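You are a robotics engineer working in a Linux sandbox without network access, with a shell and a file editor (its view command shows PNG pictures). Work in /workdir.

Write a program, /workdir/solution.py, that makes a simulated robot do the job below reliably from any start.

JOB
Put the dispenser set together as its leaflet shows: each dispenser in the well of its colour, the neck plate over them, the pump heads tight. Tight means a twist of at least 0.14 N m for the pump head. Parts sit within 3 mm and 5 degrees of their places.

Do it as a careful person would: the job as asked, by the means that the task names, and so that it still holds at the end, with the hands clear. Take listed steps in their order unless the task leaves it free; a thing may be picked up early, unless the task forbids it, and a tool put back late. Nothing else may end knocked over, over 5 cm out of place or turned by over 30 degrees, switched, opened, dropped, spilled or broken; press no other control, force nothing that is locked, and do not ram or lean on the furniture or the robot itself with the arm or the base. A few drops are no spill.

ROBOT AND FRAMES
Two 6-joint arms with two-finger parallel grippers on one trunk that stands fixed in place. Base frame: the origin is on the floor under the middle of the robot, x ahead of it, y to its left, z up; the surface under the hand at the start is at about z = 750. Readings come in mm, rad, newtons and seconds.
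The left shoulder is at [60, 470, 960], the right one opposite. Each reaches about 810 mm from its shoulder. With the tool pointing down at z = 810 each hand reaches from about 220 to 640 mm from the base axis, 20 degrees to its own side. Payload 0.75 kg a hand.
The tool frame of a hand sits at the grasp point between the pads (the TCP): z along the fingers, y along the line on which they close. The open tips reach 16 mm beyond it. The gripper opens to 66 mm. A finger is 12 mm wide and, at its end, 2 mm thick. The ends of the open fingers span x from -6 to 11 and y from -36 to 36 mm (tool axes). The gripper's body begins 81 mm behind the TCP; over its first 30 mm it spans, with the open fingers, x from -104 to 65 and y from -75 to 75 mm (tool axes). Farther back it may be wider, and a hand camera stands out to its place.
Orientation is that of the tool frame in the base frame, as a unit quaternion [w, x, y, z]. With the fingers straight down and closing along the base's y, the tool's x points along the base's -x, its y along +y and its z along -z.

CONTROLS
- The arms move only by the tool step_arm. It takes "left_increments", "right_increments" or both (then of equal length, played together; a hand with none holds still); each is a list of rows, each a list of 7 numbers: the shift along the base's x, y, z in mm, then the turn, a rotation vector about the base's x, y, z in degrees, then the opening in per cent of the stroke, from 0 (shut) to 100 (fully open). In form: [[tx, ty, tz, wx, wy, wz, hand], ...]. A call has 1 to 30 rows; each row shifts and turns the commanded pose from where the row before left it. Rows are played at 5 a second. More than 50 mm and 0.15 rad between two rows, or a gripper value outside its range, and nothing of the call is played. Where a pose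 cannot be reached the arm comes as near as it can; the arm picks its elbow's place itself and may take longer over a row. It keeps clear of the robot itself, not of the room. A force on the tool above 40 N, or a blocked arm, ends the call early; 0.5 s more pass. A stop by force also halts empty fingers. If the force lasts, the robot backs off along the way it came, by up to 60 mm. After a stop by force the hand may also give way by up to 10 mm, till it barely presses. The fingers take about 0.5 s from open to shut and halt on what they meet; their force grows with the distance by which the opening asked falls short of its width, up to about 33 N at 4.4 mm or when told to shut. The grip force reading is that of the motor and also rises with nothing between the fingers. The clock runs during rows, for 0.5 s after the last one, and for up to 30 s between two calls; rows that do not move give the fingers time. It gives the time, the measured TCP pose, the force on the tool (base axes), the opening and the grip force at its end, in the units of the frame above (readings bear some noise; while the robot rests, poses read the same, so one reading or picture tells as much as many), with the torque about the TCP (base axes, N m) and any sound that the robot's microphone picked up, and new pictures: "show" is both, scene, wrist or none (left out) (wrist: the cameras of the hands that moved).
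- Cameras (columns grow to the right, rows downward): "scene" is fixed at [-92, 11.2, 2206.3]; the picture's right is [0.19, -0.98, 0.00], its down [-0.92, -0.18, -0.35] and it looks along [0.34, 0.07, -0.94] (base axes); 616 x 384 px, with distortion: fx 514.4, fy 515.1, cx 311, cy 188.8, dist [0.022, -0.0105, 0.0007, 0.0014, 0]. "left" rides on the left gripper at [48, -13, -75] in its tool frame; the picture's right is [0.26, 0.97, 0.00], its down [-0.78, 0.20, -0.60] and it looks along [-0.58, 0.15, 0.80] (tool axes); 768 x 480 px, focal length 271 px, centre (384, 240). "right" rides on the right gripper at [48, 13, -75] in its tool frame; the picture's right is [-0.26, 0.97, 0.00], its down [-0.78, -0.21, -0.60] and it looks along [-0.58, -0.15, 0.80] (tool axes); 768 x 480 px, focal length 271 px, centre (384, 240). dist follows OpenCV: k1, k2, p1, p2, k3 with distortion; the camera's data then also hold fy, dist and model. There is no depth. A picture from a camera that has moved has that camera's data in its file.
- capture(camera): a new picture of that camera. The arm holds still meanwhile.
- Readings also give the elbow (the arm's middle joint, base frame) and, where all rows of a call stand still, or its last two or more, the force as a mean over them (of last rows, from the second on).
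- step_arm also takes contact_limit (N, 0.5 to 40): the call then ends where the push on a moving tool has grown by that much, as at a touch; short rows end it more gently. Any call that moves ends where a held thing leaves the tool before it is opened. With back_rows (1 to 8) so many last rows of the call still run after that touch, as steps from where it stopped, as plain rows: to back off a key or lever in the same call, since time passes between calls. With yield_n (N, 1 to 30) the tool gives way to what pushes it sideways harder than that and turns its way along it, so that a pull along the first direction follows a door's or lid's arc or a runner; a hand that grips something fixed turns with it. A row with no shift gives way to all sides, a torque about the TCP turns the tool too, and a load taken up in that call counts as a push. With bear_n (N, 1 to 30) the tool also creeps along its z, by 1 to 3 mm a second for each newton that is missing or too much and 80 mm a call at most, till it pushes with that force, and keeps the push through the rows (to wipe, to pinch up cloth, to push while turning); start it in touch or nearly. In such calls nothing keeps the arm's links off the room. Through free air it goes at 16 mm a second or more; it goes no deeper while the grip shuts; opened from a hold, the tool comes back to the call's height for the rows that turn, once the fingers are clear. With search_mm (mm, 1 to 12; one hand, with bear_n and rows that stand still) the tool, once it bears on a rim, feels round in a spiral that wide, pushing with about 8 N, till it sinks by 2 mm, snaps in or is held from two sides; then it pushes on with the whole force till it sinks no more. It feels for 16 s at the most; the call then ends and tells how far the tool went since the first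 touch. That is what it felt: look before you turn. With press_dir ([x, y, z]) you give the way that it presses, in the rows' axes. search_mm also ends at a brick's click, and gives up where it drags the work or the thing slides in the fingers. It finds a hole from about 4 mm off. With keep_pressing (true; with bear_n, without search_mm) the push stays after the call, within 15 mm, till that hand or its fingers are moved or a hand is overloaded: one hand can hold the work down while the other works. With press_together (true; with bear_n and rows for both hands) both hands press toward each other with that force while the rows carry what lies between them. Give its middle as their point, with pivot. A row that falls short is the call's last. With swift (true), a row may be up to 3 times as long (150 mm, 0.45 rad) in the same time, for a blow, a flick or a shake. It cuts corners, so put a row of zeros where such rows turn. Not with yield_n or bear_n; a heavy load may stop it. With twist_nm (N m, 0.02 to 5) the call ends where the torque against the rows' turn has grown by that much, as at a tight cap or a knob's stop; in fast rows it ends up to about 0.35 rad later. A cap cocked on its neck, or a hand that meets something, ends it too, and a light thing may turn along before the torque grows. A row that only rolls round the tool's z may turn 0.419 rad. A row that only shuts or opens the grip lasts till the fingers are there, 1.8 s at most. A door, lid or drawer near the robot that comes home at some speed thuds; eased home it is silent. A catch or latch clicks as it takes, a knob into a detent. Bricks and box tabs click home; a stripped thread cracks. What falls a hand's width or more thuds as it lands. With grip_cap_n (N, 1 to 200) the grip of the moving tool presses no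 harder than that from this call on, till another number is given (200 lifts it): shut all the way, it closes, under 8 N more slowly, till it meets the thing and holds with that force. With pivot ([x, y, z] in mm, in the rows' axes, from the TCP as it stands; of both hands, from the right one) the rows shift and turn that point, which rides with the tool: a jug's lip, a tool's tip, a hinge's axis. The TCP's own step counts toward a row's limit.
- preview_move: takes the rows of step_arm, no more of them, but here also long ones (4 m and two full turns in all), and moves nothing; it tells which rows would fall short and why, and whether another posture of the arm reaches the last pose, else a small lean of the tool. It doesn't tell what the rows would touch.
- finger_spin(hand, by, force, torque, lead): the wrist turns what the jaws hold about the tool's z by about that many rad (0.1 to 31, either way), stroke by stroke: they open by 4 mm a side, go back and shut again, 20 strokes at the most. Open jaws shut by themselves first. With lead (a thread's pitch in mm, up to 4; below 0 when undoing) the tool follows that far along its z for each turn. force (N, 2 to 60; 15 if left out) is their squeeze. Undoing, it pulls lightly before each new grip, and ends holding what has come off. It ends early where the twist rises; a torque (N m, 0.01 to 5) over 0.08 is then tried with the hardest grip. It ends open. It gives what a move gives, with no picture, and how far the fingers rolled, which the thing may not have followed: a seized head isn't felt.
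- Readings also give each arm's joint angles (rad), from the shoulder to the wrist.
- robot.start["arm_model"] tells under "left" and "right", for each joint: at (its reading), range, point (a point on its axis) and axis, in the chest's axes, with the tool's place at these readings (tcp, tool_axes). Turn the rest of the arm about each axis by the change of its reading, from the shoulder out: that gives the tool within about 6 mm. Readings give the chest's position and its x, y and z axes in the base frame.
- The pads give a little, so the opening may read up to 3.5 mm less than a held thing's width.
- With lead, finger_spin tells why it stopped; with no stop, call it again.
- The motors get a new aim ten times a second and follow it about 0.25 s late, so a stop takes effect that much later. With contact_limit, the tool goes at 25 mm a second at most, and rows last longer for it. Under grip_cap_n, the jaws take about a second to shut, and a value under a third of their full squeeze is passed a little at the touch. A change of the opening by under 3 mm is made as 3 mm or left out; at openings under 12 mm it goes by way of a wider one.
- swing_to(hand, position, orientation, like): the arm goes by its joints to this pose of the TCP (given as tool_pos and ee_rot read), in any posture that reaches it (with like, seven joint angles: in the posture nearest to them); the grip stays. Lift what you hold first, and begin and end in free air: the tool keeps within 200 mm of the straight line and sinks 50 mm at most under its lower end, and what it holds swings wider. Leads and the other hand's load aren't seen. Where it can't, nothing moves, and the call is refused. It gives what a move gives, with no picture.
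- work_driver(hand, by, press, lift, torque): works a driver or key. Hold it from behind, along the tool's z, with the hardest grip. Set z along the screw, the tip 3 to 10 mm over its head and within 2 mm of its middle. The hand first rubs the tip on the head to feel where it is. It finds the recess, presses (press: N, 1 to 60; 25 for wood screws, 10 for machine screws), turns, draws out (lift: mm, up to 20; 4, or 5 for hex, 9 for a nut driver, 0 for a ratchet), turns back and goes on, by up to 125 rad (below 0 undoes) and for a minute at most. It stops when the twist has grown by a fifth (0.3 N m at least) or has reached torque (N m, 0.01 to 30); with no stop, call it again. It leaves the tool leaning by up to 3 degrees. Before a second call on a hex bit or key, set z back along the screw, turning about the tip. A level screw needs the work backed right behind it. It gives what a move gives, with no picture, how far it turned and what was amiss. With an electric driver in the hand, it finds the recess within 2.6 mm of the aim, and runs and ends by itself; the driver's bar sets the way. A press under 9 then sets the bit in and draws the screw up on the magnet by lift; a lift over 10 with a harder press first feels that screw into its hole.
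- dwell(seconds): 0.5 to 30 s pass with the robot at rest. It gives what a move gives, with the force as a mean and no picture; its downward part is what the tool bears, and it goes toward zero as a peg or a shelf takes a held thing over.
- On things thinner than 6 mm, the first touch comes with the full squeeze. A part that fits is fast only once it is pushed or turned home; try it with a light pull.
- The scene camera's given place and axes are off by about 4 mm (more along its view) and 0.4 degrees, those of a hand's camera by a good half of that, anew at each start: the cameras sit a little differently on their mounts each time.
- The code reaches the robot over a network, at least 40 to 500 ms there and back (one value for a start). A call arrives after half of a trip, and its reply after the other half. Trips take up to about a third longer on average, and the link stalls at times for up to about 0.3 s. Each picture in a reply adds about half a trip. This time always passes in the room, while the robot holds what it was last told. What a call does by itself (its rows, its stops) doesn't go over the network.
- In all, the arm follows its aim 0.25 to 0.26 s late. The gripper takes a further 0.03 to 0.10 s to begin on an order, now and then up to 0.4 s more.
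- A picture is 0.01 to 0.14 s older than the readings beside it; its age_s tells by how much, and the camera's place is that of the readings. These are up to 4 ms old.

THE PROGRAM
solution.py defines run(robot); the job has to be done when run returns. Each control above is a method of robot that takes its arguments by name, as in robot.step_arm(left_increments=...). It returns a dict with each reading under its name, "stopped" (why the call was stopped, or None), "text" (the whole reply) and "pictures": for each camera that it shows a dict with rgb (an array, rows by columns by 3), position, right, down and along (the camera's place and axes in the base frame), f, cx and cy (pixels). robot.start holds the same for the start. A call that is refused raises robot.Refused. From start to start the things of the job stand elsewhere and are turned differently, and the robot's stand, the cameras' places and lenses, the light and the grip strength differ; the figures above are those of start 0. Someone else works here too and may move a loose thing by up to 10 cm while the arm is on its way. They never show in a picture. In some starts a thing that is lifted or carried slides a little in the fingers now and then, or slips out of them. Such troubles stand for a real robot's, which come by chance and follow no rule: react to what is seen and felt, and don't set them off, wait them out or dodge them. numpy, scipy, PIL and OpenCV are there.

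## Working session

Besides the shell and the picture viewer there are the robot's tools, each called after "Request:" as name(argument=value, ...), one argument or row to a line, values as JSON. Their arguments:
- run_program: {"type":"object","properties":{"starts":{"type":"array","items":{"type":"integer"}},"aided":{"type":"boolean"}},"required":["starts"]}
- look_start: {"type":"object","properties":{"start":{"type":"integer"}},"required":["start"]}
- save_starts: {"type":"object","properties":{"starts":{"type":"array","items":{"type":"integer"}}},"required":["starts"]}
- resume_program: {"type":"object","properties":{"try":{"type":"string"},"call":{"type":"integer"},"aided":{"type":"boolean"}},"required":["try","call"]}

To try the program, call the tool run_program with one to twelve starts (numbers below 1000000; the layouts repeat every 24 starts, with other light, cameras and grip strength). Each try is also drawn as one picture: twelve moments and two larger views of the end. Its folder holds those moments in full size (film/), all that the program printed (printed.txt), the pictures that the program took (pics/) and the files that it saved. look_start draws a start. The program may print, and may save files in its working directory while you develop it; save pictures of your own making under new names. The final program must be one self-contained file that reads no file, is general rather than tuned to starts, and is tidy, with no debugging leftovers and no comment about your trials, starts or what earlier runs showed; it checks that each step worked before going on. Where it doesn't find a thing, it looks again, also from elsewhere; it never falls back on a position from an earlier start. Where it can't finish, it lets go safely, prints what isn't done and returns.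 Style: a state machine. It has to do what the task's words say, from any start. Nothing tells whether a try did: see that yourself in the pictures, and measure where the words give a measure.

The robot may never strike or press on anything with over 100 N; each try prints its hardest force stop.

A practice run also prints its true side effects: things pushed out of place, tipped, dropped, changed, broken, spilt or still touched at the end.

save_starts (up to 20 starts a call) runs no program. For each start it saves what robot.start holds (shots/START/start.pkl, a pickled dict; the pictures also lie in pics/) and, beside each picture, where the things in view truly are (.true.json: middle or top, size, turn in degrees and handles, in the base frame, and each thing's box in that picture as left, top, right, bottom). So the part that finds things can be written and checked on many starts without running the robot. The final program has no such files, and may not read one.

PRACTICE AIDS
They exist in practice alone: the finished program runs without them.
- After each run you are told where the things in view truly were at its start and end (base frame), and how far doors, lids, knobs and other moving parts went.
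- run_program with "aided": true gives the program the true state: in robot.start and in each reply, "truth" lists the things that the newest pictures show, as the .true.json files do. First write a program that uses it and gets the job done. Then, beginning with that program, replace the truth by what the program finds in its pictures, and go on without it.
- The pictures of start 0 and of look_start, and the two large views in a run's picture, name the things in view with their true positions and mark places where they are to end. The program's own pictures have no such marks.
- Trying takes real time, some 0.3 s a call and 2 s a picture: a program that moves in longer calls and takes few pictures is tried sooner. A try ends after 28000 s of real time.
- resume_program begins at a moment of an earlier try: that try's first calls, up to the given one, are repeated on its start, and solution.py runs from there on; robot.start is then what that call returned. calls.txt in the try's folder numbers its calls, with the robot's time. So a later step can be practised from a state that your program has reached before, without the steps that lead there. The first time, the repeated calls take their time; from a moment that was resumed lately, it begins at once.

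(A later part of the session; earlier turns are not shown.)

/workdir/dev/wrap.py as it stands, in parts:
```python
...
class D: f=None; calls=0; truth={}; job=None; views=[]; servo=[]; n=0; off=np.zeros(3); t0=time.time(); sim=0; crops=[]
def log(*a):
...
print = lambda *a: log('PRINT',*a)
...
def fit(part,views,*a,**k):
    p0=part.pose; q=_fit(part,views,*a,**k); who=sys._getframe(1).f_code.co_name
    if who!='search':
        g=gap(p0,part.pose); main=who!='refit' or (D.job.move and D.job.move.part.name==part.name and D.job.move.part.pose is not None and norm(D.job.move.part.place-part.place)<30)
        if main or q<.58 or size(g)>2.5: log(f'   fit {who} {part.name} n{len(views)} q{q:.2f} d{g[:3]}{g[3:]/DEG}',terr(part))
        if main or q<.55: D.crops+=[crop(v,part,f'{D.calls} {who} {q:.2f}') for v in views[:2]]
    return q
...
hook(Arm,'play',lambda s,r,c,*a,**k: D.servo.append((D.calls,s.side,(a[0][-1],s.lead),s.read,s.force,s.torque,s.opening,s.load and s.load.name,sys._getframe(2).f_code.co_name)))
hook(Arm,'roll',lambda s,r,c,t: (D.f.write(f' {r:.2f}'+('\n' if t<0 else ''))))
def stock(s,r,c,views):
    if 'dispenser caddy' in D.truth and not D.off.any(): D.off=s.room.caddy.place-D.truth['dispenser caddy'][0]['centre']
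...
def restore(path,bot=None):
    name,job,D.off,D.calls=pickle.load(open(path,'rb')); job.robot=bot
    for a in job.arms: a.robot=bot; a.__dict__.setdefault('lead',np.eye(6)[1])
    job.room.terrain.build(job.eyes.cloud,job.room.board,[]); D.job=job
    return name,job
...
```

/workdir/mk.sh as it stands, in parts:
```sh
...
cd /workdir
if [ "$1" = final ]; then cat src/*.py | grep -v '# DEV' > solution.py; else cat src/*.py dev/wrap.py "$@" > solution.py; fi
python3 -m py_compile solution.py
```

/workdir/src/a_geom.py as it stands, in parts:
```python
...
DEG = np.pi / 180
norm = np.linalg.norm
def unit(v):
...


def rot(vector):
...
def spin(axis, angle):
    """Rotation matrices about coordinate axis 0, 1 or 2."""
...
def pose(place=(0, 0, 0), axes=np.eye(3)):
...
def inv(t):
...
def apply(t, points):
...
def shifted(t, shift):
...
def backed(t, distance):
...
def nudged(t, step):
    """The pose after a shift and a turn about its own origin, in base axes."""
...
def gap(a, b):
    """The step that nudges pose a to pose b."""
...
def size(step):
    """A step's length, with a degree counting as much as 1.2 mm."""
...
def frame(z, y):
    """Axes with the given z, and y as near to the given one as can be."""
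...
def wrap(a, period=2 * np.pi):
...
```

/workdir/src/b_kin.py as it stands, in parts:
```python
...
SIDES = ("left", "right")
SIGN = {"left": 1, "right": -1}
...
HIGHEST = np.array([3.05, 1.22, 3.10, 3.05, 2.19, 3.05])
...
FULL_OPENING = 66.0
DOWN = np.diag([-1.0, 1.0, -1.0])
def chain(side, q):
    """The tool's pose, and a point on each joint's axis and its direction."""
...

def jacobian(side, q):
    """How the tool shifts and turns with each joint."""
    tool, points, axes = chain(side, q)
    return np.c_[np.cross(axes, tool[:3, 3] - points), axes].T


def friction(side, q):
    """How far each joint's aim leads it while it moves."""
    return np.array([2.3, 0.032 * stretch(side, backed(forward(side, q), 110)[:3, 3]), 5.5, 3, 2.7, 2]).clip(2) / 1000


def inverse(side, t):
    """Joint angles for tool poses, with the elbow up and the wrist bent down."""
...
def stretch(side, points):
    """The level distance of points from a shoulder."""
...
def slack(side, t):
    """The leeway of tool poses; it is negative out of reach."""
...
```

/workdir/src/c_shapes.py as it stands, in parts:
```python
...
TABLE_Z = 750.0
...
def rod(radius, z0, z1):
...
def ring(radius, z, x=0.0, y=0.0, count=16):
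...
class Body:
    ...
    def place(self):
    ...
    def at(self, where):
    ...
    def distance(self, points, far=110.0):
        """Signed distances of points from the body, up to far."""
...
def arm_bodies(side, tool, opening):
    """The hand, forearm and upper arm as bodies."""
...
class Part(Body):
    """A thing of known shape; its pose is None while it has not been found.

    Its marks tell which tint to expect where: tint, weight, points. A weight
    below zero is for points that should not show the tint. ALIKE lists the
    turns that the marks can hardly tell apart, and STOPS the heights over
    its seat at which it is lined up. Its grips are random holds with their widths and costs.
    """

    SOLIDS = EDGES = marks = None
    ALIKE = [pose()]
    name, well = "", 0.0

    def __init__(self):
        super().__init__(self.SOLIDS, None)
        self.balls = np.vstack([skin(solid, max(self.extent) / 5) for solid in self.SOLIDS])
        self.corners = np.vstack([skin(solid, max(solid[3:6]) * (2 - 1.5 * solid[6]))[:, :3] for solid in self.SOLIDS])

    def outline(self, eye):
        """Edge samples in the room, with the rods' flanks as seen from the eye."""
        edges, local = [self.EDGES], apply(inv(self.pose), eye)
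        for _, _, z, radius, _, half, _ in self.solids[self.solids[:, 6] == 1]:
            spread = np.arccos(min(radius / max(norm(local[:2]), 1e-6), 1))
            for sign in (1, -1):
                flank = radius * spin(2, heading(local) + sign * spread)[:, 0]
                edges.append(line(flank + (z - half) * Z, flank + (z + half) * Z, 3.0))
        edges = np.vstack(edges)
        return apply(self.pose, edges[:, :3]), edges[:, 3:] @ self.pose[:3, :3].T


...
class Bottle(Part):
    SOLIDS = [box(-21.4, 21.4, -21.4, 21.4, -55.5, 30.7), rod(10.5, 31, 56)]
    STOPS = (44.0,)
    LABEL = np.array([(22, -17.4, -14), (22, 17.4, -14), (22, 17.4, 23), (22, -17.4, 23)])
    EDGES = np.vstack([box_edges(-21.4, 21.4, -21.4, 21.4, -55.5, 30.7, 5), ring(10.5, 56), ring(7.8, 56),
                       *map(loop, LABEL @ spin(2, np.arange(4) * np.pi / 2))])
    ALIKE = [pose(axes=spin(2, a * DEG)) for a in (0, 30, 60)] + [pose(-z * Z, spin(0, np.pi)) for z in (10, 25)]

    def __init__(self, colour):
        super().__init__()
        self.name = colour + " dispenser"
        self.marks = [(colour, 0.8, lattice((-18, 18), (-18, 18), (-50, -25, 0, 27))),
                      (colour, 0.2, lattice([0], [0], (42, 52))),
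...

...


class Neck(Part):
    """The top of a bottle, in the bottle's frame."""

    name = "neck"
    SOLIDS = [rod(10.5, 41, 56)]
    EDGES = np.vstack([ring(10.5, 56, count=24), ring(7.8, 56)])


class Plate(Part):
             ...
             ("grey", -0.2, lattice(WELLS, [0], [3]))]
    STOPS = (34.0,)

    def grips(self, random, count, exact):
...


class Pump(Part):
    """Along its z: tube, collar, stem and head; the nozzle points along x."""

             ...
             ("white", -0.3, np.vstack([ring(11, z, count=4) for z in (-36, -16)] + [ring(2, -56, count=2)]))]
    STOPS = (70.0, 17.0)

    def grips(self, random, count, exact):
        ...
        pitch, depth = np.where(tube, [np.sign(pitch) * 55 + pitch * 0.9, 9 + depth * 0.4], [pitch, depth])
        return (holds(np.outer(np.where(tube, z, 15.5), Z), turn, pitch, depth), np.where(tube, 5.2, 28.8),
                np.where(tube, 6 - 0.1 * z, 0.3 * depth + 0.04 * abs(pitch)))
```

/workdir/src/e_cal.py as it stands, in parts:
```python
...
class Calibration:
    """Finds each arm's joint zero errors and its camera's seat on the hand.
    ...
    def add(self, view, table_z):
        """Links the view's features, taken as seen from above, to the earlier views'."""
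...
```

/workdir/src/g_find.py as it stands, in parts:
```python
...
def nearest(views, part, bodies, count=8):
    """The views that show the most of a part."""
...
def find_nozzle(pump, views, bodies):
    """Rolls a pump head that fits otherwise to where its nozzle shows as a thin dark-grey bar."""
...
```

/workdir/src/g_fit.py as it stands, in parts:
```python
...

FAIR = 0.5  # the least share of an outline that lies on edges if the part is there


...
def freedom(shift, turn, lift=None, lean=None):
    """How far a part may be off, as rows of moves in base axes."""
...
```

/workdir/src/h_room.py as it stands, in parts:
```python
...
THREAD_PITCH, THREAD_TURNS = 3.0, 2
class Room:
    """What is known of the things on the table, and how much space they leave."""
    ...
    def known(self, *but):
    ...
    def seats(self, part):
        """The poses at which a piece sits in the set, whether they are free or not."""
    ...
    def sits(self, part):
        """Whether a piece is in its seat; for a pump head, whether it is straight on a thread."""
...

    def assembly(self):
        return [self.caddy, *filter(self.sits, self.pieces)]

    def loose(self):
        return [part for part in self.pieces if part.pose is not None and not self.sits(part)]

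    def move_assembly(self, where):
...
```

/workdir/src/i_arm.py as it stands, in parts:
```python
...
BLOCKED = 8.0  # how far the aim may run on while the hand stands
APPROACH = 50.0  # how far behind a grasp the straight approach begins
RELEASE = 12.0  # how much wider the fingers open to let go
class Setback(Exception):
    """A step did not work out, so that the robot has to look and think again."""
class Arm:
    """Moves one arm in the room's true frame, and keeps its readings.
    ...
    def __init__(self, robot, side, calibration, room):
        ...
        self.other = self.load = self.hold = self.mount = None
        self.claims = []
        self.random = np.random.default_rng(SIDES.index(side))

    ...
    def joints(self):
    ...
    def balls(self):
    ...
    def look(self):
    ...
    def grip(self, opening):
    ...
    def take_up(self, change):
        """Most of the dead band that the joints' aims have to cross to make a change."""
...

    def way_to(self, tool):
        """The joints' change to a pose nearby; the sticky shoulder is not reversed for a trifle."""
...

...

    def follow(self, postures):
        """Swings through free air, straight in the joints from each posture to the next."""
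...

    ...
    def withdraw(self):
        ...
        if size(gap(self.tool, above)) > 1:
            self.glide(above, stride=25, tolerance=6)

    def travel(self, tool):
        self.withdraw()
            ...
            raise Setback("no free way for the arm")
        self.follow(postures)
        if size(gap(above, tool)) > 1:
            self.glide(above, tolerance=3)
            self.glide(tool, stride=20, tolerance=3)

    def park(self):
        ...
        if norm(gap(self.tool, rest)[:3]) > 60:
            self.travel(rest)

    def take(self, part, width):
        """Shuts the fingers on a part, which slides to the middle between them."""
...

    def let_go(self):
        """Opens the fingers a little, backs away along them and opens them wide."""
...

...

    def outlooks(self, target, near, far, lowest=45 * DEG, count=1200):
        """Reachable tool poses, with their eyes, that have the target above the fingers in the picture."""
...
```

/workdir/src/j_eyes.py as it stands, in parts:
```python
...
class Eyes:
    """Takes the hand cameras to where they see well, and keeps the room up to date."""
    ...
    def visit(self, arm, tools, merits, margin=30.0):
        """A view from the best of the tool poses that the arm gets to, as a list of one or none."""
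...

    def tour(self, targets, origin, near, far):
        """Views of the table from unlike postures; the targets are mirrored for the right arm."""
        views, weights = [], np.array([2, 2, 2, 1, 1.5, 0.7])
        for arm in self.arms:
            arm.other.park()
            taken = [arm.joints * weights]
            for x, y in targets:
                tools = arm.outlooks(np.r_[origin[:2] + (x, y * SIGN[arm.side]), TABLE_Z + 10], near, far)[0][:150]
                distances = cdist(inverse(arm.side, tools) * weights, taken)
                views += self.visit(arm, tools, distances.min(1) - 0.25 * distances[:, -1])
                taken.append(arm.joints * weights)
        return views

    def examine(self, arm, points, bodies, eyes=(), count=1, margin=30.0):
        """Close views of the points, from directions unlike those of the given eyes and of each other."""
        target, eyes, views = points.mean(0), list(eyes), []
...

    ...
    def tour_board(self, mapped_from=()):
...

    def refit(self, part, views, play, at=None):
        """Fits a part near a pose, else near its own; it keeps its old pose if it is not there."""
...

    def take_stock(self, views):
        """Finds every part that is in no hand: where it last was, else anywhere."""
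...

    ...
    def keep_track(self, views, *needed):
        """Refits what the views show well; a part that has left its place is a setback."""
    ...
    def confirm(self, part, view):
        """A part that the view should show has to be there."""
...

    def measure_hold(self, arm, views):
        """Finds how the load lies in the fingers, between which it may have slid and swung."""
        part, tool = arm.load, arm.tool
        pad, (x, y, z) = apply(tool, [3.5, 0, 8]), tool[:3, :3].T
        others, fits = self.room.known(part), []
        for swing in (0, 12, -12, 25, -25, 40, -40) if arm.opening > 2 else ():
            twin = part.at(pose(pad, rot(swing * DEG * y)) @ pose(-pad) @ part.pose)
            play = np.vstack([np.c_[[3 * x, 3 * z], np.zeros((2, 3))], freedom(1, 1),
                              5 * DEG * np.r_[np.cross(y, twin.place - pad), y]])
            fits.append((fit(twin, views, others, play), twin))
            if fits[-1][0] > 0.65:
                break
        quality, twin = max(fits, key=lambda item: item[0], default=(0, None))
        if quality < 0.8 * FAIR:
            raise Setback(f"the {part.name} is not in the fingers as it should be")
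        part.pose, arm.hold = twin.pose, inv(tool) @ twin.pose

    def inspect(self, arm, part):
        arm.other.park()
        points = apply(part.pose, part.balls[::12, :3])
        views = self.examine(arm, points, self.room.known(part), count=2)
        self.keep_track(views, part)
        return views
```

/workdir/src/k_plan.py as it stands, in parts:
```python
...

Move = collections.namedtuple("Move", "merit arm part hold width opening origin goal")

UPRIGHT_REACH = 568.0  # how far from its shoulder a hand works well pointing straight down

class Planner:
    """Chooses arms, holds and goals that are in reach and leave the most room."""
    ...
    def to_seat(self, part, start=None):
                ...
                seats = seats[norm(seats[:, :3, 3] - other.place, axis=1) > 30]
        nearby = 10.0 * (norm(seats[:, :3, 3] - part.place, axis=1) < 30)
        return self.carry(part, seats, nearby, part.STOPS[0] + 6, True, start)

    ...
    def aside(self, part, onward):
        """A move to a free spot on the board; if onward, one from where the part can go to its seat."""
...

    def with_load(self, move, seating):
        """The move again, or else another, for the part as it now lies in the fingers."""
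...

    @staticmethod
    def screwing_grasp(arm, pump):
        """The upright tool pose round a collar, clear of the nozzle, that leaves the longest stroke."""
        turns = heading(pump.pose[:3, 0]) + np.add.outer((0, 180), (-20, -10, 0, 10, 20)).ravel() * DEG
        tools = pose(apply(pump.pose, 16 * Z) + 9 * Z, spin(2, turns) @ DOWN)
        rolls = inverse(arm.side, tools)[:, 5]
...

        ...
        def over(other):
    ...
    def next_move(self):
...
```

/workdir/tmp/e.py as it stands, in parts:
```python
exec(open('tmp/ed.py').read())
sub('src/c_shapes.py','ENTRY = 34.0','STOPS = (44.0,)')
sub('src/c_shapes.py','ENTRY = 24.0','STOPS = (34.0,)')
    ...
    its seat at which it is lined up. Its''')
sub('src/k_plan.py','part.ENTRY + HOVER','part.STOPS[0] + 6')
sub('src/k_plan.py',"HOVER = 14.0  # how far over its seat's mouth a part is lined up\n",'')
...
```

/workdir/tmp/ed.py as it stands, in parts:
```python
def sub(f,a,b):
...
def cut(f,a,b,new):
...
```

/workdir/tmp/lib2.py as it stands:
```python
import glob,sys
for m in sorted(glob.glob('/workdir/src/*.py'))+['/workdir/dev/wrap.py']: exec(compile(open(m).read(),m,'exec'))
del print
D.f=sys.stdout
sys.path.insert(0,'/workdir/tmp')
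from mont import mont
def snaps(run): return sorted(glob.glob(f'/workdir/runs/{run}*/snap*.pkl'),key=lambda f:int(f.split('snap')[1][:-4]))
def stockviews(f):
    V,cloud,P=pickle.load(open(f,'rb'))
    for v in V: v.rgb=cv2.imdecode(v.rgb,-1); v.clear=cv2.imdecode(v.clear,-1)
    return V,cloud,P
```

View /workdir/runs/026_start29/film.png

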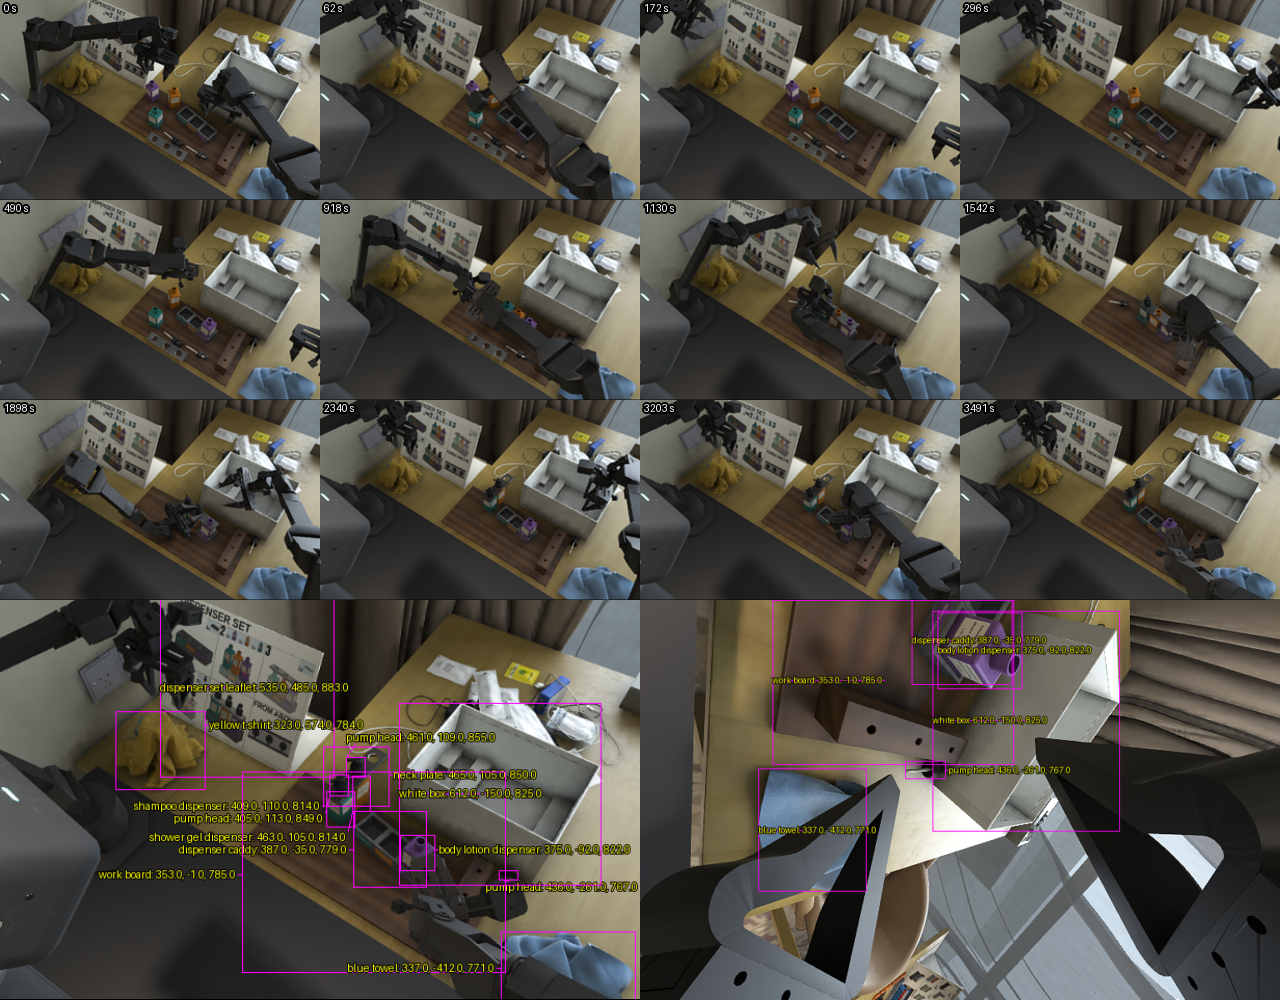

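```bash
cd /workdir
r=runs/026_start29; awk '/== screw call 1000/,/== choose call 1107/' $r/log.txt | grep -oE '^ -?[0-9]\.[0-9]+' | tr -d '\n'; echo; cat > tmp/sv3.py <<'EOF'
exec(open('tmp/lib2.py').read())
S=pickle.load(open(glob.glob(f'runs/{sys.argv[1]}*')[0]+'/servo.pkl','rb'))
last={}
rng=[tuple(map(int,a.split('-'))) for a in sys.argv[2:]]
for c,sd,(ch,lead),R,F,T,o,load,who in S:
    q=inverse(sd,R)
    if any(a<=c<=b for a,b in rng): print(c,who[:5],np.round(ch*1e3).astype(int),np.round((q-last[sd])*1e3).astype(int),'l2 %.1f'%lead[1],R[:3,3],np.round(F).astype(int))
    last[sd]=q
EOF
python3 tmp/sv3.py 026 650-657 704-717 1013-1024
```

```text
 0.03 0.00 0.02 0.01 0.05 0.03 0.03 0.05 0.02 0.02 0.03 0.03 0.06 -0.03 0.03 0.07 0.06 0.05 0.06 0.07 0.01 0.04 0.03 0.02 0.03 0.03 0.00 0.03 0.06 0.04 -0.01 0.03 0.05 0.05 0.05 0.19 0.30 -0.04
650 glide [  2   0  16 -16  -9  14] [  0   2  17 -18  -7  11] l2 0.9 [393.5  27.9 947.4] [1 2 2]
651 glide [ 1  0 -4  2  0  1] [ 2  0  2 -1 -1  2] l2 0.9 [392.2  28.6 946.9] [-1 -3  2]
652 glide [ 0  0 -6  2  1  0] [ 0  2 -2  2 -4  0] l2 0.8 [392.   29.6 946. ] [ 0 -1  0]
653 glide [ 0  0 -5  1  5  0] [ 0 -1  1  0  0  1] l2 0.8 [392.   29.4 946. ] [-1 -6  0]
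654 glide [ 0  0 -4  1  5  0] [0 0 0 0 0 0] l2 0.8 [392.   29.4 946. ] [-1 -4  0]
655 glide [ 0  0 -4  1  5  0] [  0   0 -15   7   7  -6] l2 0.8 [392.5  30.4 950.4] [-2 -6  0]
656 glide [ 0  0 15 -4  0  4] [ 0  0  2 -4  0 10] l2 0.8 [392.6  30.2 950.2] [0 2 2]
657 glide [  1   0 -15   6   3   2] [ 0  1  0  1 10  0] l2 0.8 [392.5  28.5 950.4] [-2 -8  0]
704 glide [ -3   0  11   3 -16  17] [ -4   1   1   0 -19  18] l2 0.5 [393.8  30.5 905.1] [1 2 1]
705 glide [  1  25 -19   9  15   1] [ 0 23 -3  6 11  2] l2 1.0 [393.6  27.1 892.9] [-2 -7  0]
706 glide [  2   0 -10   3   5  -2] [  0   3 -13   5   5  -4] l2 0.8 [393.9  28.4 894.7] [-2 -8  2]
707 glide [ 2  0 -4  0  4  0] [ 0  0 -2  2  1  1] l2 0.8 [393.9  28.5 895.2] [-3 -8  1]
708 glide [ 1  0 -3 -1  3 -1] [ 0 -1  1  0  0  0] l2 0.9 [393.9  28.4 895.3] [-2 -5  1]
709 glide [ 1  0 -3 -1  2 -1] [ 0  0  0 -1  2  2] l2 0.9 [394.   28.2 895.6] [-1 -7  0]
710 glide [ 1  0 -3 -1  1 -2] [ 1  1 -2  1  3 -1] l2 0.8 [393.6  28.2 895.8] [-1 -4 -1]
711 glide [ 1  0 -2 -1  0 -2] [  2   1 -10  -2   7  -4] l2 0.8 [393.6  29.6 899.3] [-2 -7  2]
712 glide [ 1  1 -7 -1  7 -2] [ 0 -1 -2 -1 -1 -1] l2 0.9 [393.5  30.5 900.7] [-2 -8  1]
713 glide [ -1   5  14  -3 -11  12] [ 0  4  0 -7 -2  5] l2 1.0 [393.8  31.2 899.6] [0 1 2]
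714 glide [ -1   5  14   1 -12  13] [ 0  3 16 -2 -9 21] l2 1.0 [392.6  29.8 892.7] [1 1 1]
715 glide [ -3   7   4   1 -10   1] [ 0  2  0  0 -5 -7] l2 1.0 [392.7  30.5 891.5] [0 0 5]
716 glide [-1  4  3  1 -4  5] [ 0  3 -1 -9  0  2] l2 1.0 [393.2  31.1 891.3] [-1  2  6]
717 glide [  5  -8  -7 -14  12  -4] [ 0 -1  3 -4 -2  1] l2 0.6 [393.1  31.2 891.3] [0 0 4]
1014 glide [  0  -6  49  -2 -43   1] [  0  -7  48   0 -39   0] l2 -0.9 [400.7  22.1 923.8] [  8 -11   1]
1015 glide [  0  -1  43  -3 -44   2] [  0 -11  59  -2 -58   0] l2 -0.4 [400.7  21.8 911.9] [  7 -10   1]
1016 glide [  0   0  39  -3 -39   3] [  0  -3  49  -2 -46  11] l2 -0.2 [400.   22.4 899.2] [  8 -10  -2]
1017 glide [  0  34   5  -2 -14  -7] [  1  15 -19  -7   5  -3] l2 1.0 [400.6  20.  896.3] [-2  2  1]
1018 glide [ -1   0  17   4 -13  -3] [  0   3  11   0 -14  -4] l2 0.9 [400.7  19.9 891.4] [ 0 -1  1]
1019 glide [-1  0  6  3 -1  0] [ 0  0 12  7 -5 -5] l2 0.9 [400.9  22.1 887.8] [ 2 -2  2]
1020 glide [-1  0 -2 -1  3  3] [ 0  4 -2  0  8 -2] l2 0.6 [399.9  23.1 886.1] [-5  5 -1]
1021 glide [ -1   0 -11  -1   2   5] [ 0 -1 -5  0  1  7] l2 0.7 [400.6  22.3 888. ] [-6  8 -1]
1022 glide [-1  0 -2 -1  1  0] [0 0 0 0 0 0] l2 0.7 [400.6  22.3 888. ] [-6  8 -1]
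1023 glide [-1  0 -2 -1  1  0] [ 0  1 -8  0  6  0] l2 0.6 [400.9  22.1 889.6] [-7  8 -1]
1024 glide [ 1  1 -6  1  6  0] [ 0  1 -2  0  3  0] l2 0.6 [400.8  22.3 889.6] [-4  6 -2]
```

```bash
cd /workdir && cp -r src bak/src3 && cat > tmp/p.py <<'EOF'
exec(open('tmp/ed.py').read())
f='src/b_kin.py'
sub(f,"5.5, 3, 2.7, 2])","6.5, 3, 2.7, 2])")
sub(f,'''def jacobian(side, q):
    """How the tool shifts and turns with each joint."""
    tool, points, axes = chain(side, q)
    return np.c_[np.cross(axes, tool[:3, 3] - points), axes].T''','''def jacobian(side, q, point=(0, 0, 0)):
    """How a point of the tool shifts, and how the tool turns, with each joint."""
    tool, points, axes = chain(side, q)
    return np.c_[np.cross(axes, apply(tool, point) - points), axes].T''')
f='src/i_arm.py'
sub(f,"APPROACH = 50.0","CARE = np.array([1, 1, 0.45, 45, 45, 45])  # how much the errors of a pose count\nAPPROACH = 50.0")
sub(f,"        self.claims = []\n        self.random","        self.claims, self.goal = [], self.read\n        self.random")
cut(f,"    def way_to(","    def follow(",'''    def miss(self, tool):
        """The weighted error, at the load's lower end if there is one, and how the joints change it."""
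        tip = apply(self.hold, self.load.TIP * Z) if self.load else np.zeros(3)
        return CARE * gap(self.tool @ pose(tip), tool @ pose(tip)), CARE[:, None] * jacobian(self.side, self.joints, tip)

    def way_to(self, tool):
        """The joints' change to a pose nearby; the jerky shoulder and elbow are not stirred for a trifle."""
        change, rates = inverse(self.side, tool) - self.joints, self.miss(tool)[1]
        jerks, ways = 0.8 - 0.4 * np.sign(change) * self.lead, []
        for spared in ([], [1], [2], [1, 2]):
            used = np.delete(np.arange(6), spared)
            way = np.zeros(6)
            way[used] = np.linalg.lstsq(rates[:, used], rates @ change)[0]
            ways.append((norm(rates @ (change - way)) - jerks[spared].sum(), way))
        return min(ways, key=lambda item: item[0])[1]

    def glide(self, tool, stride=15.0, tolerance=1.1):
        """Goes straight to a pose, making up for the soft joints; gives the distance left.

        It ends early where something is in the way, and never stays pressing on that.
        """
        if slack(self.side, tool) < -0.03:
            raise Setback("a pose is out of reach")
        start = self.goal if norm(self.miss(self.goal)[0]) < 3 else self.tool
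        way, strain, self.goal = gap(start, tool), np.zeros(6), tool
        count = int(size(way) / stride) + 1
        for done in range(count + 6):
            if norm(self.miss(tool)[0]) < tolerance:
                break
            change = self.way_to(nudged(start, way * min((done + 1) / count, 1))) * (1 if done < count else 0.8)
            before, rates = self.joints, jacobian(self.side, self.joints)[:3]
            asked, rows = rates @ change, int(max(norm(rates @ change) / 7, abs(change).max() / 0.06)) + 1
            self.play(self.take_up(change) + np.outer(np.arange(1, rows + 1) / rows, change))
            missed = change - (self.joints - before)
            strain = missed + strain * (rates @ missed @ asked > 0.5 * asked @ asked)
            if rates @ strain @ unit(asked) > BLOCKED:
                break
        if norm(self.miss(tool)[0]) > tolerance and norm(jacobian(self.side, self.joints)[:3] @ strain) > 3:
            self.play(-np.outer((0.5, 1), strain))
        return norm(gap(self.tool, tool)[:3])

''')
cut(f,"    def let_go(","    def outlooks(",'''    def holding(self):
        return self.load is not None and self.opening > 2

    def lift(self):
        """Raises the load clear of its place."""
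        tools = [shifted(self.tool, rise * Z) for rise in (45, 25, 10, 0)]
        self.glide(max(tools, key=lambda tool: slack(self.side, tool) > 0), tolerance=4)
        self.withdraw()

    def let_go(self):
        """Opens the fingers a little, backs away along them and opens them wide."""
        if self.asked_opening == 0:
            self.grip(self.opening + RELEASE)
        self.load = None
        ways = [backed(self.tool, APPROACH), shifted(self.tool, 30 * Z), self.tool]
        self.glide(max(ways, key=lambda tool: slack(self.side, tool) > 0), tolerance=4)
        self.withdraw()
        self.grip(FULL_OPENING)
        self.claims = []

    def jiggle(self, width):
        """Shoves what lies loose between the fingers a little to either side."""
        middle, reach = self.goal, (self.opening - width) / 2 + 2.6
        middle = shifted(middle, (self.tool - middle)[2, 3] * Z)
        for shift in (reach, -reach, 0):
            self.glide(middle @ pose(shift * Y), tolerance=1.3)

    def roll(self, turn):
        """Turns clockwise about the tool's axis, sinking with the thread; gives the twist against it."""
        self.goal = self.goal @ pose(turn * THREAD_PITCH / (2 * np.pi) * Z)
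        change = 0.5 * self.way_to(self.goal) + turn * np.eye(6)[5]
        self.goal = self.goal @ pose(axes=spin(2, turn))
        self.play(np.outer(np.linspace(0, 1, int(abs(turn) / 0.125) + 2)[1:], change))
        return -self.torque @ self.read[:3, 2]

''')
sub(f,"self.glide(above, stride=25, tolerance=6)","self.glide(above, stride=25, tolerance=4)")
f='src/c_shapes.py'
sub(f,"    STOPS = (44.0,)\n","    STOPS, TIP = (41.0,), -55.5\n")
sub(f,"    STOPS = (34.0,)\n","    STOPS = (30.0,)\n")
sub(f,"    STOPS = (70.0, 17.0)\n","    STOPS, TIP, COLLAR = (67.0, 14.0), 5.5, 28.8\n")
sub(f,"np.where(tube, 5.2, 28.8)","np.where(tube, 5.2, self.COLLAR)")
sub(f,'''    turns that the marks can hardly tell apart, and STOPS the heights over
    its seat at which it is lined up. Its grips are random holds with their widths and costs.''','''    turns that the marks can hardly tell apart, and STOPS the heights over its
    seat at which it is lined up; TIP is the z at which it enters that seat.
    Its grips are random holds with their widths and costs.''')
sub(f,"    ALIKE = [pose()]\n","    ALIKE, TIP = [pose()], 0.0\n")
sub(f,"    SOLIDS = [rod(10.5, 41, 56)]\n","    SOLIDS, TIP = [rod(10.5, 41, 56)], 56.0\n")
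f='src/h_room.py'
sub(f,"    def assembly(self):\n        return [self.caddy, *filter(self.sits, self.pieces)]\n",'''    def on_neck(self, part):
        """Whether a piece is a pump head with its tube in a bottle, be it straight or cocked on the rim."""
        if not isinstance(part, Pump) or part.pose is None or self.caddy.pose is None:
            return False
        off = gap(self.seat(part), part.pose)
        return norm(off[:2]) < 7 and -9 < off[2] < 14 and norm(off[3:5]) < 22 * DEG

    def assembly(self):
        return [self.caddy, *[part for part in self.pieces if self.sits(part) or self.on_neck(part)]]
''')
sub(f,"if part.pose is not None and not self.sits(part)]","if part.pose is not None and not self.sits(part) and not self.on_neck(part)]")
f='src/g_fit.py'
sub(f,"FAIR = 0.5  # the least share of an outline that lies on edges if the part is there\n","FAIR, GOOD = 0.5, 0.63  # shares of an outline that lie on edges if a part may be there, and surely is\n")
s=open('/workdir/'+f).read().rstrip('\n')+'''


def best_fit(part, poses, views, bodies, play):
    """The quality and pose of the first good fit from the poses, else of the best one."""
    best = 0, part.pose
    for start in poses:
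        twin = part.at(start)
        best = max(best, (fit(twin, views, bodies, play), twin.pose), key=lambda item: item[0])
        if best[0] > GOOD:
            break
    return best


'''
open('/workdir/'+f,'w').write(s)
f='src/j_eyes.py'
cut(f,"    def tour(","    def examine(",'''    def tour(self, targets, origin, near, far):
        """Views from unlike postures of targets on the table's left half, and of their mirror images."""
        views, weights = [], np.array([2, 2, 2, 1, 1.5, 0.7])
        for half in self.arms:
            arm = half.other if half.load else half
            arm.other.park()
            taken = [arm.joints * weights]
            for x, y in targets:
                tools = arm.outlooks(np.r_[origin[:2] + (x, y * SIGN[half.side]), TABLE_Z + 10], near, far)[0][:150]
                distances = cdist(inverse(arm.side, tools) * weights, taken)
                views += self.visit(arm, tools, distances.min(1) - 0.25 * distances[:, -1])
                taken.append(arm.joints * weights)
        return views

''')
cut(f,"    def refit(","    def take_stock(",'''    def refit(self, part, views, play):
        """Fits a part near its pose, which it keeps if it is not there."""
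        room, poses = self.room, [part.pose]
        if room.on_neck(part):
            seat = room.seat(part)
            poses += [seat, backed(seat, 5)] + [seat @ pose(7.5 * Z, rot(10 * DEG * axis)) for axis in ring(1, 0, count=6)[:, :3]]
        quality, where = best_fit(part, poses, nearest(views, part, room.known(part)), room.known(part), play)
        if quality > FAIR and part is room.caddy:
            room.move_assembly(pose(where[:3, 3], frame(room.board.pose[:3, 2], where[:3, 1])))
        elif quality > FAIR:
            part.pose = where
        return quality > FAIR

''')
cut(f,"    def measure_hold(","    def inspect(",'''    def measure_hold(self, arm, views):
        """Finds how the load lies in the fingers, between which it may have slid and swung."""
        part, tool = arm.load, arm.tool
        if not arm.holding():
            raise Setback(f"the {part.name} slipped out of the fingers")
        pad, (x, y, z) = apply(tool, [3.5, 0, 8]), tool[:3, :3].T
        poses = [pose(pad + slide, rot(swing * DEG * y)) @ pose(-pad) @ part.pose
                 for slide in (0 * x, -10 * Z, 10 * x, -10 * x) for swing in (0, 12, -12, 25, -25, 40, -40)]
        play = np.vstack([np.c_[[3 * x, 3 * z], np.zeros((2, 3))], freedom(1, 1),
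                          5 * DEG * np.r_[np.cross(y, part.place - pad), y]])
        quality, where = best_fit(part, poses, views, self.room.known(part), play)
        if quality < 0.9 * FAIR:
            raise Setback(f"the {part.name} does not lie in the fingers as it should")
        part.pose, arm.hold = where, inv(tool) @ where

    def sight_seat(self, part, goal, views):
        """The seat nearest to the goal as the views show it, shifted with the necks that it goes over."""
        room, offsets = self.room, []
        self.keep_track(views, *[room.caddy] * isinstance(part, Bottle))
        seat = room.seat(part.at(goal))
        if isinstance(part, Bottle):
            return seat
        for bottle in room.bottles:
            neck = Neck().at(bottle.pose)
            if (part.at(seat).distance(apply(neck.pose, 40 * Z)[None])[0] < 9
                    and fit(neck, views, room.known(bottle), freedom(1.5, 0.2, 0.7)) > FAIR):
                offsets.append(apply(neck.pose, Neck.TIP * Z) - apply(room.seat(bottle), Neck.TIP * Z))
        if not offsets:
            self.keep_track(views, room.caddy)
        return shifted(seat, np.mean(offsets, 0)) if offsets else goal

''')
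f='src/k_plan.py'
sub(f,"""        nearby = 10.0 * (norm(seats[:, :3, 3] - part.place, axis=1) < 30)
        return self.carry(part, seats, nearby, part.STOPS[0] + 6, True, start)""","""        return self.carry(part, seats, np.zeros(len(seats)), part.STOPS[0] + RUN_UP, True, start)""")
sub(f,"UPRIGHT_REACH = 568.0","RUN_UP = 8.0  # the drop over which a part is brought into line\nUPRIGHT_REACH = 568.0")
cut(f,"    def with_load(","    @staticmethod",'''    def with_load(self, move):
        """The move again, else one aside, for the part as it now lies in the fingers; or None."""
        for self.margin in (3.0, 0.5):
            again = (self.to_seat(move.part) if self.seats(move)
                     else self.carry(move.part, move.goal[None], np.zeros(1), 30, False))
            if again:
                return again
        return self.aside(move.part, False)

''')
sub(f,"self.seats(move)","move.seating")
sub(f,'"merit arm part hold width opening origin goal")','"merit arm part hold width opening origin goal seating",\n                              defaults=[False])')
sub(f,"""        return self.carry(part, seats, np.zeros(len(seats)), part.STOPS[0] + RUN_UP, True, start)""","""        move = self.carry(part, seats, np.zeros(len(seats)), part.STOPS[0] + RUN_UP, True, start)
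        return move and move._replace(seating=True)""")
sub(f,'''    @staticmethod
    def screwing_grasp(arm, pump):''','''    def screwing_grasp(self, arm, pump):''')
sub(f,"tools = pose(apply(pump.pose, 16 * Z) + 9 * Z, spin(2, turns) @ DOWN)","""collar = apply(pump.pose, 16 * Z) if self.room.sits(pump) else apply(self.room.seat(pump), 22 * Z)
        tools = pose(collar + 9 * Z, spin(2, turns) @ DOWN)""")
f='dev/wrap.py'
sub(f,"who=sys._getframe(1).f_code.co_name\n","who=sys._getframe(1).f_code.co_name\n    if who=='best_fit': who=sys._getframe(2).f_code.co_name\n")
sub(f,"a.__dict__.setdefault('lead',np.eye(6)[1])","a.__dict__.setdefault('lead',np.eye(6)[1]); a.__dict__.setdefault('goal',a.read)")
sub(f,"(D.f.write(f' {r:.2f}'+('\\n' if t<0 else '')))","D.f.write(f' {r*100:.0f}')")
EOF
python3 tmp/p.py; cat > src/l_job.py <<'EOF'
# ------------------------------------------------------- the state machine

State = enum.Enum("State", "SURVEY CHOOSE PICK LIFT CARRY LOWER RELEASE SLIDE SETTLE SCREW CHECK "
                           "RECOVER LOOK_AGAIN PUT_BACK GIVE_UP END")

TIGHT_TWIST, LASTING_TWIST = 0.2, 0.16  # N m over the twist of turning freely
MOST_SETBACKS, MOST_STATES, MOST_ATTEMPTS = 14, 220, 3


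class Job:
    """Each state is a method that does one step, checks it and names the next state."""

    def __init__(self, robot):
        self.robot, self.room, calibration = robot, Room(), Calibration()
        self.arms = [Arm(robot, side, calibration, self.room) for side in SIDES]
        self.arms[0].other, self.arms[1].other = self.arms[::-1]
        self.eyes = Eyes(self.arms, self.room, calibration)
        self.planner = Planner(self.arms, self.room)
        self.move = self.taken_at = self.pump = None
        self.tight, self.setbacks, self.attempts = set(), 0, 0

    def run(self, state=State.SURVEY):
        for count in itertools.count():
            if state is State.END:
                return
            if count > MOST_STATES or self.setbacks > MOST_SETBACKS:
                state = State.GIVE_UP
            try:
                state = getattr(self, state.name.lower())()
            except (Setback, self.robot.Refused) as trouble:
                print(f"{state.name}: {trouble}")
                self.setbacks += 3 if state in (State.SURVEY, State.LOOK_AGAIN) else 1
                state = State.END if state is State.GIVE_UP else State.RECOVER

    def glance(self):
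        return [arm.look() for arm in self.arms]

    def survey(self):
        self.eyes.take_stock(self.eyes.survey(self.glance()))
        return State.CHOOSE

    def choose(self):
        room = self.room
        if any(arm.load for arm in self.arms):
            return State.LIFT if self.attempts < MOST_ATTEMPTS else State.PUT_BACK
        for self.pump in room.pumps:
            if room.on_neck(self.pump) and self.pump not in self.tight:
                find_nozzle(self.pump, self.eyes.inspect(self.screwer(), self.pump), room.known(self.pump))
                return State.SCREW if room.sits(self.pump) else State.SETTLE
        if not room.loose():
            return State.CHECK
        self.move, self.attempts = self.planner.next_move(), 0
        return State.PICK

    def pick(self):
        move, arm, part = self.move, self.move.arm, self.move.part
        views = self.eyes.inspect(arm, part)
        if norm(part.place - move.origin[:3, 3]) > 4:
            return State.CHOOSE
        arm.asked_opening = move.opening
        arm.travel(backed(part.pose @ inv(move.hold), APPROACH))
        view = arm.look()
        self.eyes.confirm(part, view)
        self.eyes.keep_track(views + [view], part)
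        if arm.glide(part.pose @ inv(move.hold)) > 5:
            raise Setback(f"the hand did not get to the {part.name}")
        arm.take(part, move.width)
        self.taken_at = arm.tool
        return State.SLIDE if part is self.room.caddy else State.LIFT

    def lift(self):
        arm = self.move.arm
        self.attempts += 1
        arm.lift()
        self.eyes.measure_hold(arm, [arm.look()])
        move = self.planner.with_load(self.move)
        self.move = move or self.move
        return State.CARRY if move else State.PUT_BACK

    def over_goal(self, rise):
        return shifted(self.move.goal, rise * Z) @ inv(self.move.arm.hold)

    def stops(self):
        return self.move.part.STOPS if self.move.seating else (15.0,)

    def carry(self):
        """Brings the load over its goal, and the other hand's camera to where it sees it go down."""
        arm, part, stops = self.move.arm, self.move.part, self.stops()
        arm.other.park()
        arm.travel(self.over_goal(stops[0] + RUN_UP))
        arm.claims = [self.over_goal(0), backed(self.over_goal(0), APPROACH)]
        low = self.over_goal(stops[-1])
        sights = apply(low @ arm.hold, part.balls[abs(part.balls[:, 2] - part.TIP) < 20][::3, :3])
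        self.eyes.examine(arm.other, sights, self.room.known(part) + arm_bodies(arm.side, low, arm.opening),
                          [(low @ arm.mount)[:3, 3]], margin=45)
        return State.LOWER

    def lower(self):
        arm, part = self.move.arm, self.move.part
        for rise in self.stops():
            for _ in range(3):
                if arm.glide(self.over_goal(rise + RUN_UP), tolerance=2) > 8:
                    raise Setback(f"the {part.name} met something over its place")
                views = self.glance()
                self.eyes.measure_hold(arm, views)
                if self.move.seating:
                    self.move = self.move._replace(goal=self.eyes.sight_seat(part, self.move.goal, views))
                if norm(arm.miss(self.over_goal(rise + RUN_UP))[0]) < 4:
                    break
            arm.glide(self.over_goal(rise), tolerance=0.9)
        if arm.glide(self.over_goal(2.5 if self.move.seating else 1.5), stride=8, tolerance=1.4) > 10:
            raise Setback(f"the {part.name} did not go down into its place")
        return State.RELEASE

    def release(self):
        """Lets go; a pump head whose collar has caught on the neck's rim is first shoved to and fro."""
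        room, arm, part = self.room, self.move.arm, self.move.part
        if room.on_neck(part):
            arm.grip(Pump.COLLAR + 6)
            arm.load = None
            for _ in range(3):
                if self.eyes.refit(part, self.glance(), freedom(2, 3, 4)) and room.sits(part):
                    break
                arm.jiggle(Pump.COLLAR)
            arm.grip(Pump.COLLAR + RELEASE)
        arm.let_go()
        views = self.glance()
        if self.eyes.refit(part, views, freedom(4, 4)):
            self.eyes.keep_track(views)
        else:
            self.eyes.inspect(arm, part)
        return State.CHOOSE

    def slide(self):
        arm, caddy = self.move.arm, self.room.caddy
        arm.load = None
        left = arm.glide(shifted(self.move.goal, Z) @ inv(arm.hold), stride=10, tolerance=3)
        self.room.move_assembly(shifted(arm.tool @ arm.hold, -Z))
        arm.let_go()
        self.eyes.inspect(arm, caddy)
        if left > 8:
            raise Setback("the set did not slide all the way")
        return State.CHOOSE

    def screwer(self):
        return min(self.arms, key=lambda arm: stretch(arm.side, self.pump.place))

    def straddle_collar(self):
        arm = self.screwer()
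        tool = self.planner.screwing_grasp(arm, self.pump)
        arm.asked_opening = Pump.COLLAR + 13
        arm.travel(backed(tool, 45))
        self.eyes.confirm(self.pump, arm.look())
        if arm.glide(tool, tolerance=0.9) > 5:
            raise Setback("the hand did not get to the pump head's collar")
        return arm

    def settle(self):
        arm = self.straddle_collar()
        arm.grip(Pump.COLLAR + 6)
        arm.jiggle(Pump.COLLAR)
        arm.let_go()
        self.setbacks += 0.5
        return State.CHOOSE

    def screw(self):
        pump, twists = self.pump, []
        for _ in range(7):
            arm, extra = self.straddle_collar(), np.zeros(1)
            arm.take(pump, Pump.COLLAR)
            while pump not in self.tight and arm.joints[5] < HIGHEST[5] - 0.22:
                twists.append(arm.roll(min(0.36 if extra[-1] < 0.08 else 0.12, HIGHEST[5] - 0.12 - arm.joints[5])))
                extra = twists[-3:] - np.clip(np.median(twists[:8]), 0, 0.06)
                if extra[-1] > TIGHT_TWIST or (len(extra) == 3 and extra.min() > LASTING_TWIST):
                    self.tight.add(pump)
            arm.roll(-0.02)
            arm.let_go()
            if pump in self.tight:
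                return State.CHOOSE
        raise Setback("the pump head did not get tight")

    def check(self):
        for arm in self.arms:
            self.eyes.keep_track(self.eyes.inspect(arm, self.room.plate), self.room.caddy)
        if self.undone():
            self.tight = set(filter(self.room.sits, self.tight))
            raise Setback("; ".join(self.undone()))
        for arm in self.arms:
            arm.park()
        print("The dispenser set is put together.")
        return State.END

    def recover(self):
        """Brings the hands clear; a part that is being carried stays in the fingers."""
        for arm in self.arms:
            arm.claims = []
            if arm.holding() and arm.load not in self.room.assembly():
                arm.withdraw()
            elif arm.asked_opening < FULL_OPENING:
                arm.let_go()
        return State.SURVEY if self.eyes.cloud is None else State.LOOK_AGAIN

    def look_again(self):
        self.room.unsure = True
        for arm in self.arms:
            arm.withdraw()
        self.eyes.take_stock(self.eyes.tour_board())
        return State.CHOOSE

    def put_back(self):
        arm = self.move.arm
        arm.other.park()
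        arm.travel(shifted(self.taken_at, 30 * Z))
        arm.glide(self.taken_at, stride=6, tolerance=1.5)
        arm.let_go()
        self.setbacks += 1
        return State.LOOK_AGAIN

    def undone(self):
        return ([f"a {part.name} is not in its place" for part in self.room.pieces if not self.room.sits(part)]
                + ["a pump head is not tight" for pump in self.room.pumps if pump not in self.tight])

    def give_up(self):
        print("Not done: " + "; ".join(self.undone() or ["the last check"]))
        if any(arm.holding() for arm in self.arms):
            self.put_back()
        for arm in self.arms:
            if arm.asked_opening < FULL_OPENING:
                arm.let_go()
            arm.park()
        return State.END


def run(robot):
    Job(robot).run()
EOF
python3 - <<'EOF'
exec(open('tmp/ed.py').read())
sub('src/i_arm.py',"""        self.follow(postures)
        if size(gap(above, tool)) > 1:
            self.glide(above, tolerance=3)
            self.glide(tool, stride=20, tolerance=3)
""","""        self.follow(postures)
        self.glide(above, tolerance=2 * tolerance)
        self.glide(tool, stride=20, tolerance=tolerance)
""")
sub('src/i_arm.py',"def travel(self, tool):","def travel(self, tool, tolerance=2.0):")
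sub('src/i_arm.py',"self.travel(rest)","self.travel(rest, tolerance=20)")
EOF
./mk.sh && rm -f tmp/DUMP; touch tmp/DUMP; df -h /workdir | tail -1; du -sh runs/023_start29 runs; cat > tmp/st.sh <<'EOF'
#!/bin/bash
# short status of runs with prefix $1
for r in /workdir/runs/$1*; do echo "#### $r $(grep '== END' $r/log.txt | cut -c8-)"; grep -E 'PRINT|STOP|Error|^  (re)?plan|^== (screw|settle|put_back|slide)' $r/log.txt | sed -E 's/^  plan [0-9.]+ (l|r)[a-z]+ ([a-z]{3}).*/\1:\2/; /^  replan/d; s/^== ([a-z_]+) call ([0-9]+).*/\1/; s/^(PRINT|  STOP)(.*)/\n   !\2\n/' | cut -c1-200 | tr '\n' ' ' | sed 's/ *! /\n  ! /g'; echo; done
EOF
chmod +x tmp/st.sh; python3 tmp/tr.py 0 1 2 3 4 5 6 7 8 9 10 11 2>&1 | cut -c1-220 | head -30
```

```text
/dev/vda        252G  3.2G   78G   4% /
182M	runs/023_start29
1.6G	runs
0 pur 514,177,814 y-18 | CAD 483,-56,779 y-90 | PL 396,3,762 y-74 | p 363,-84,770 y159 t86 | p 398,-330,760 y-110 t82 | p 524,-306,769 y160 t90 | tea 536,84,814 y-171 | ora 398,153,814 y25 | B 438,-56,785 y-90
1 pur 357,340,814 y35 | CAD 499,27,779 y-105 | PL 327,77,761 y-81 t12 | p 378,-172,764 y-109 t93 | p 501,-137,774 y65 t97 | p 529,154,774 y154 t99 | tea 458,405,806 y174 | ora 449,200,814 y-176 | B 452,100,785 y-90
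2 pur 280,357,772 y-20 t90 | CAD 395,105,779 y-103 | PL 264,85,762 y75 | p 276,-127,771 y-92 t90 | p 347,-71,770 y-36 t90 | p 427,-52,770 y-3 t90 | tea 404,243,814 y35 | ora 269,244,814 y-91 | B 347,47,785 y-91
3 pur 505,310,814 y-105 | CAD 534,69,779 y-91 | PL 454,47,762 y94 | p 368,-6,770 y60 t90 | p 513,-103,775 y-146 t99 | p 566,-71,774 y64 t99 | tea 587,257,814 y-17 | ora 444,183,814 y-155 | B 489,70,785 y-91
4 pur 365,290,814 y45 | CAD 374,52,779 y-90 | PL 237,0,762 y98 | p 270,-61,781 y-121 t97 | p 319,-182,775 y30 t99 | p 338,-76,770 y91 t90 | tea 302,363,772 y-116 t90 | ora 399,210,814 y0 | B 329,53,785 y-90
5 pur 413,207,814 y162 | CAD 387,-34,779 y-103 | PL 242,18,762 y-90 | p 283,14,769 y-5 t85 | p 285,-96,770 y-3 t90 | p 436,-260,767 y40 t99 | tea 307,115,814 y89 | ora 435,108,814 y-132 | B 352,0,785 y-90
6 pur 500,277,814 y84 | CAD 447,50,779 y-90 | PL 350,39,762 y-90 | p 273,-129,770 y141 t90 | p 365,88,770 y89 t90 | p 439,-91,770 y65 t90 | tea 587,147,772 y-43 t90 | ora 329,205,814 y71 | B 402,50,785 y-90
7 pur 428,176,814 y-82 | CAD 522,115,779 y-74 | PL 419,48,762 y89 | p 330,-155,767 y-90 t99 | p 457,-225,761 y-113 t86 | p 473,-53,770 y177 t90 | tea 333,142,814 y-136 | ora 391,368,772 y-54 t90 | B 452,50,785 y-90
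8 pur 359,151,814 y148 | CAD 430,-44,779 y-91 | PL 306,1,762 y100 | p 330,-266,814 y169 t1 | p 369,-66,770 y-3 t90 | p 381,-201,774 y61 t99 | tea 437,89,814 y93 | ora 567,59,772 y-44 t90 | B 385,-43,785 y-91
9 pur 358,237,814 y-27 | CAD 418,69,779 y79 | PL 332,-65,762 y0 | p 321,-88,784 y-110 t114 | p 349,-229,762 y-115 t90 | p 401,-123,771 y-109 t91 | tea 507,285,814 y-7 | ora 361,360,772 y74 t90 | B 402,50,785 y-90
10 pur 405,317,814 y82 | CAD 407,159,779 y33 | PL 407,-43,762 y-14 | p 274,-51,769 y-142 t99 | p 320,12,770 y-161 t90 | p 432,-172,765 y-97 t95 | tea 588,289,772 y-88 t90 | ora 296,349,814 y78 | B 402,100,785 y-90
11 pur 341,215,814 y28 | CAD 397,0,779 y-90 | PL 249,-7,762 y89 | p 286,-272,763 y-109 t92 | p 290,60,770 y86 t90 | p 341,-144,770 y118 t90 | tea 537,54,772 y-6 t90 | ora 456,214,814 y43 | B 352,0,785 y-90
```

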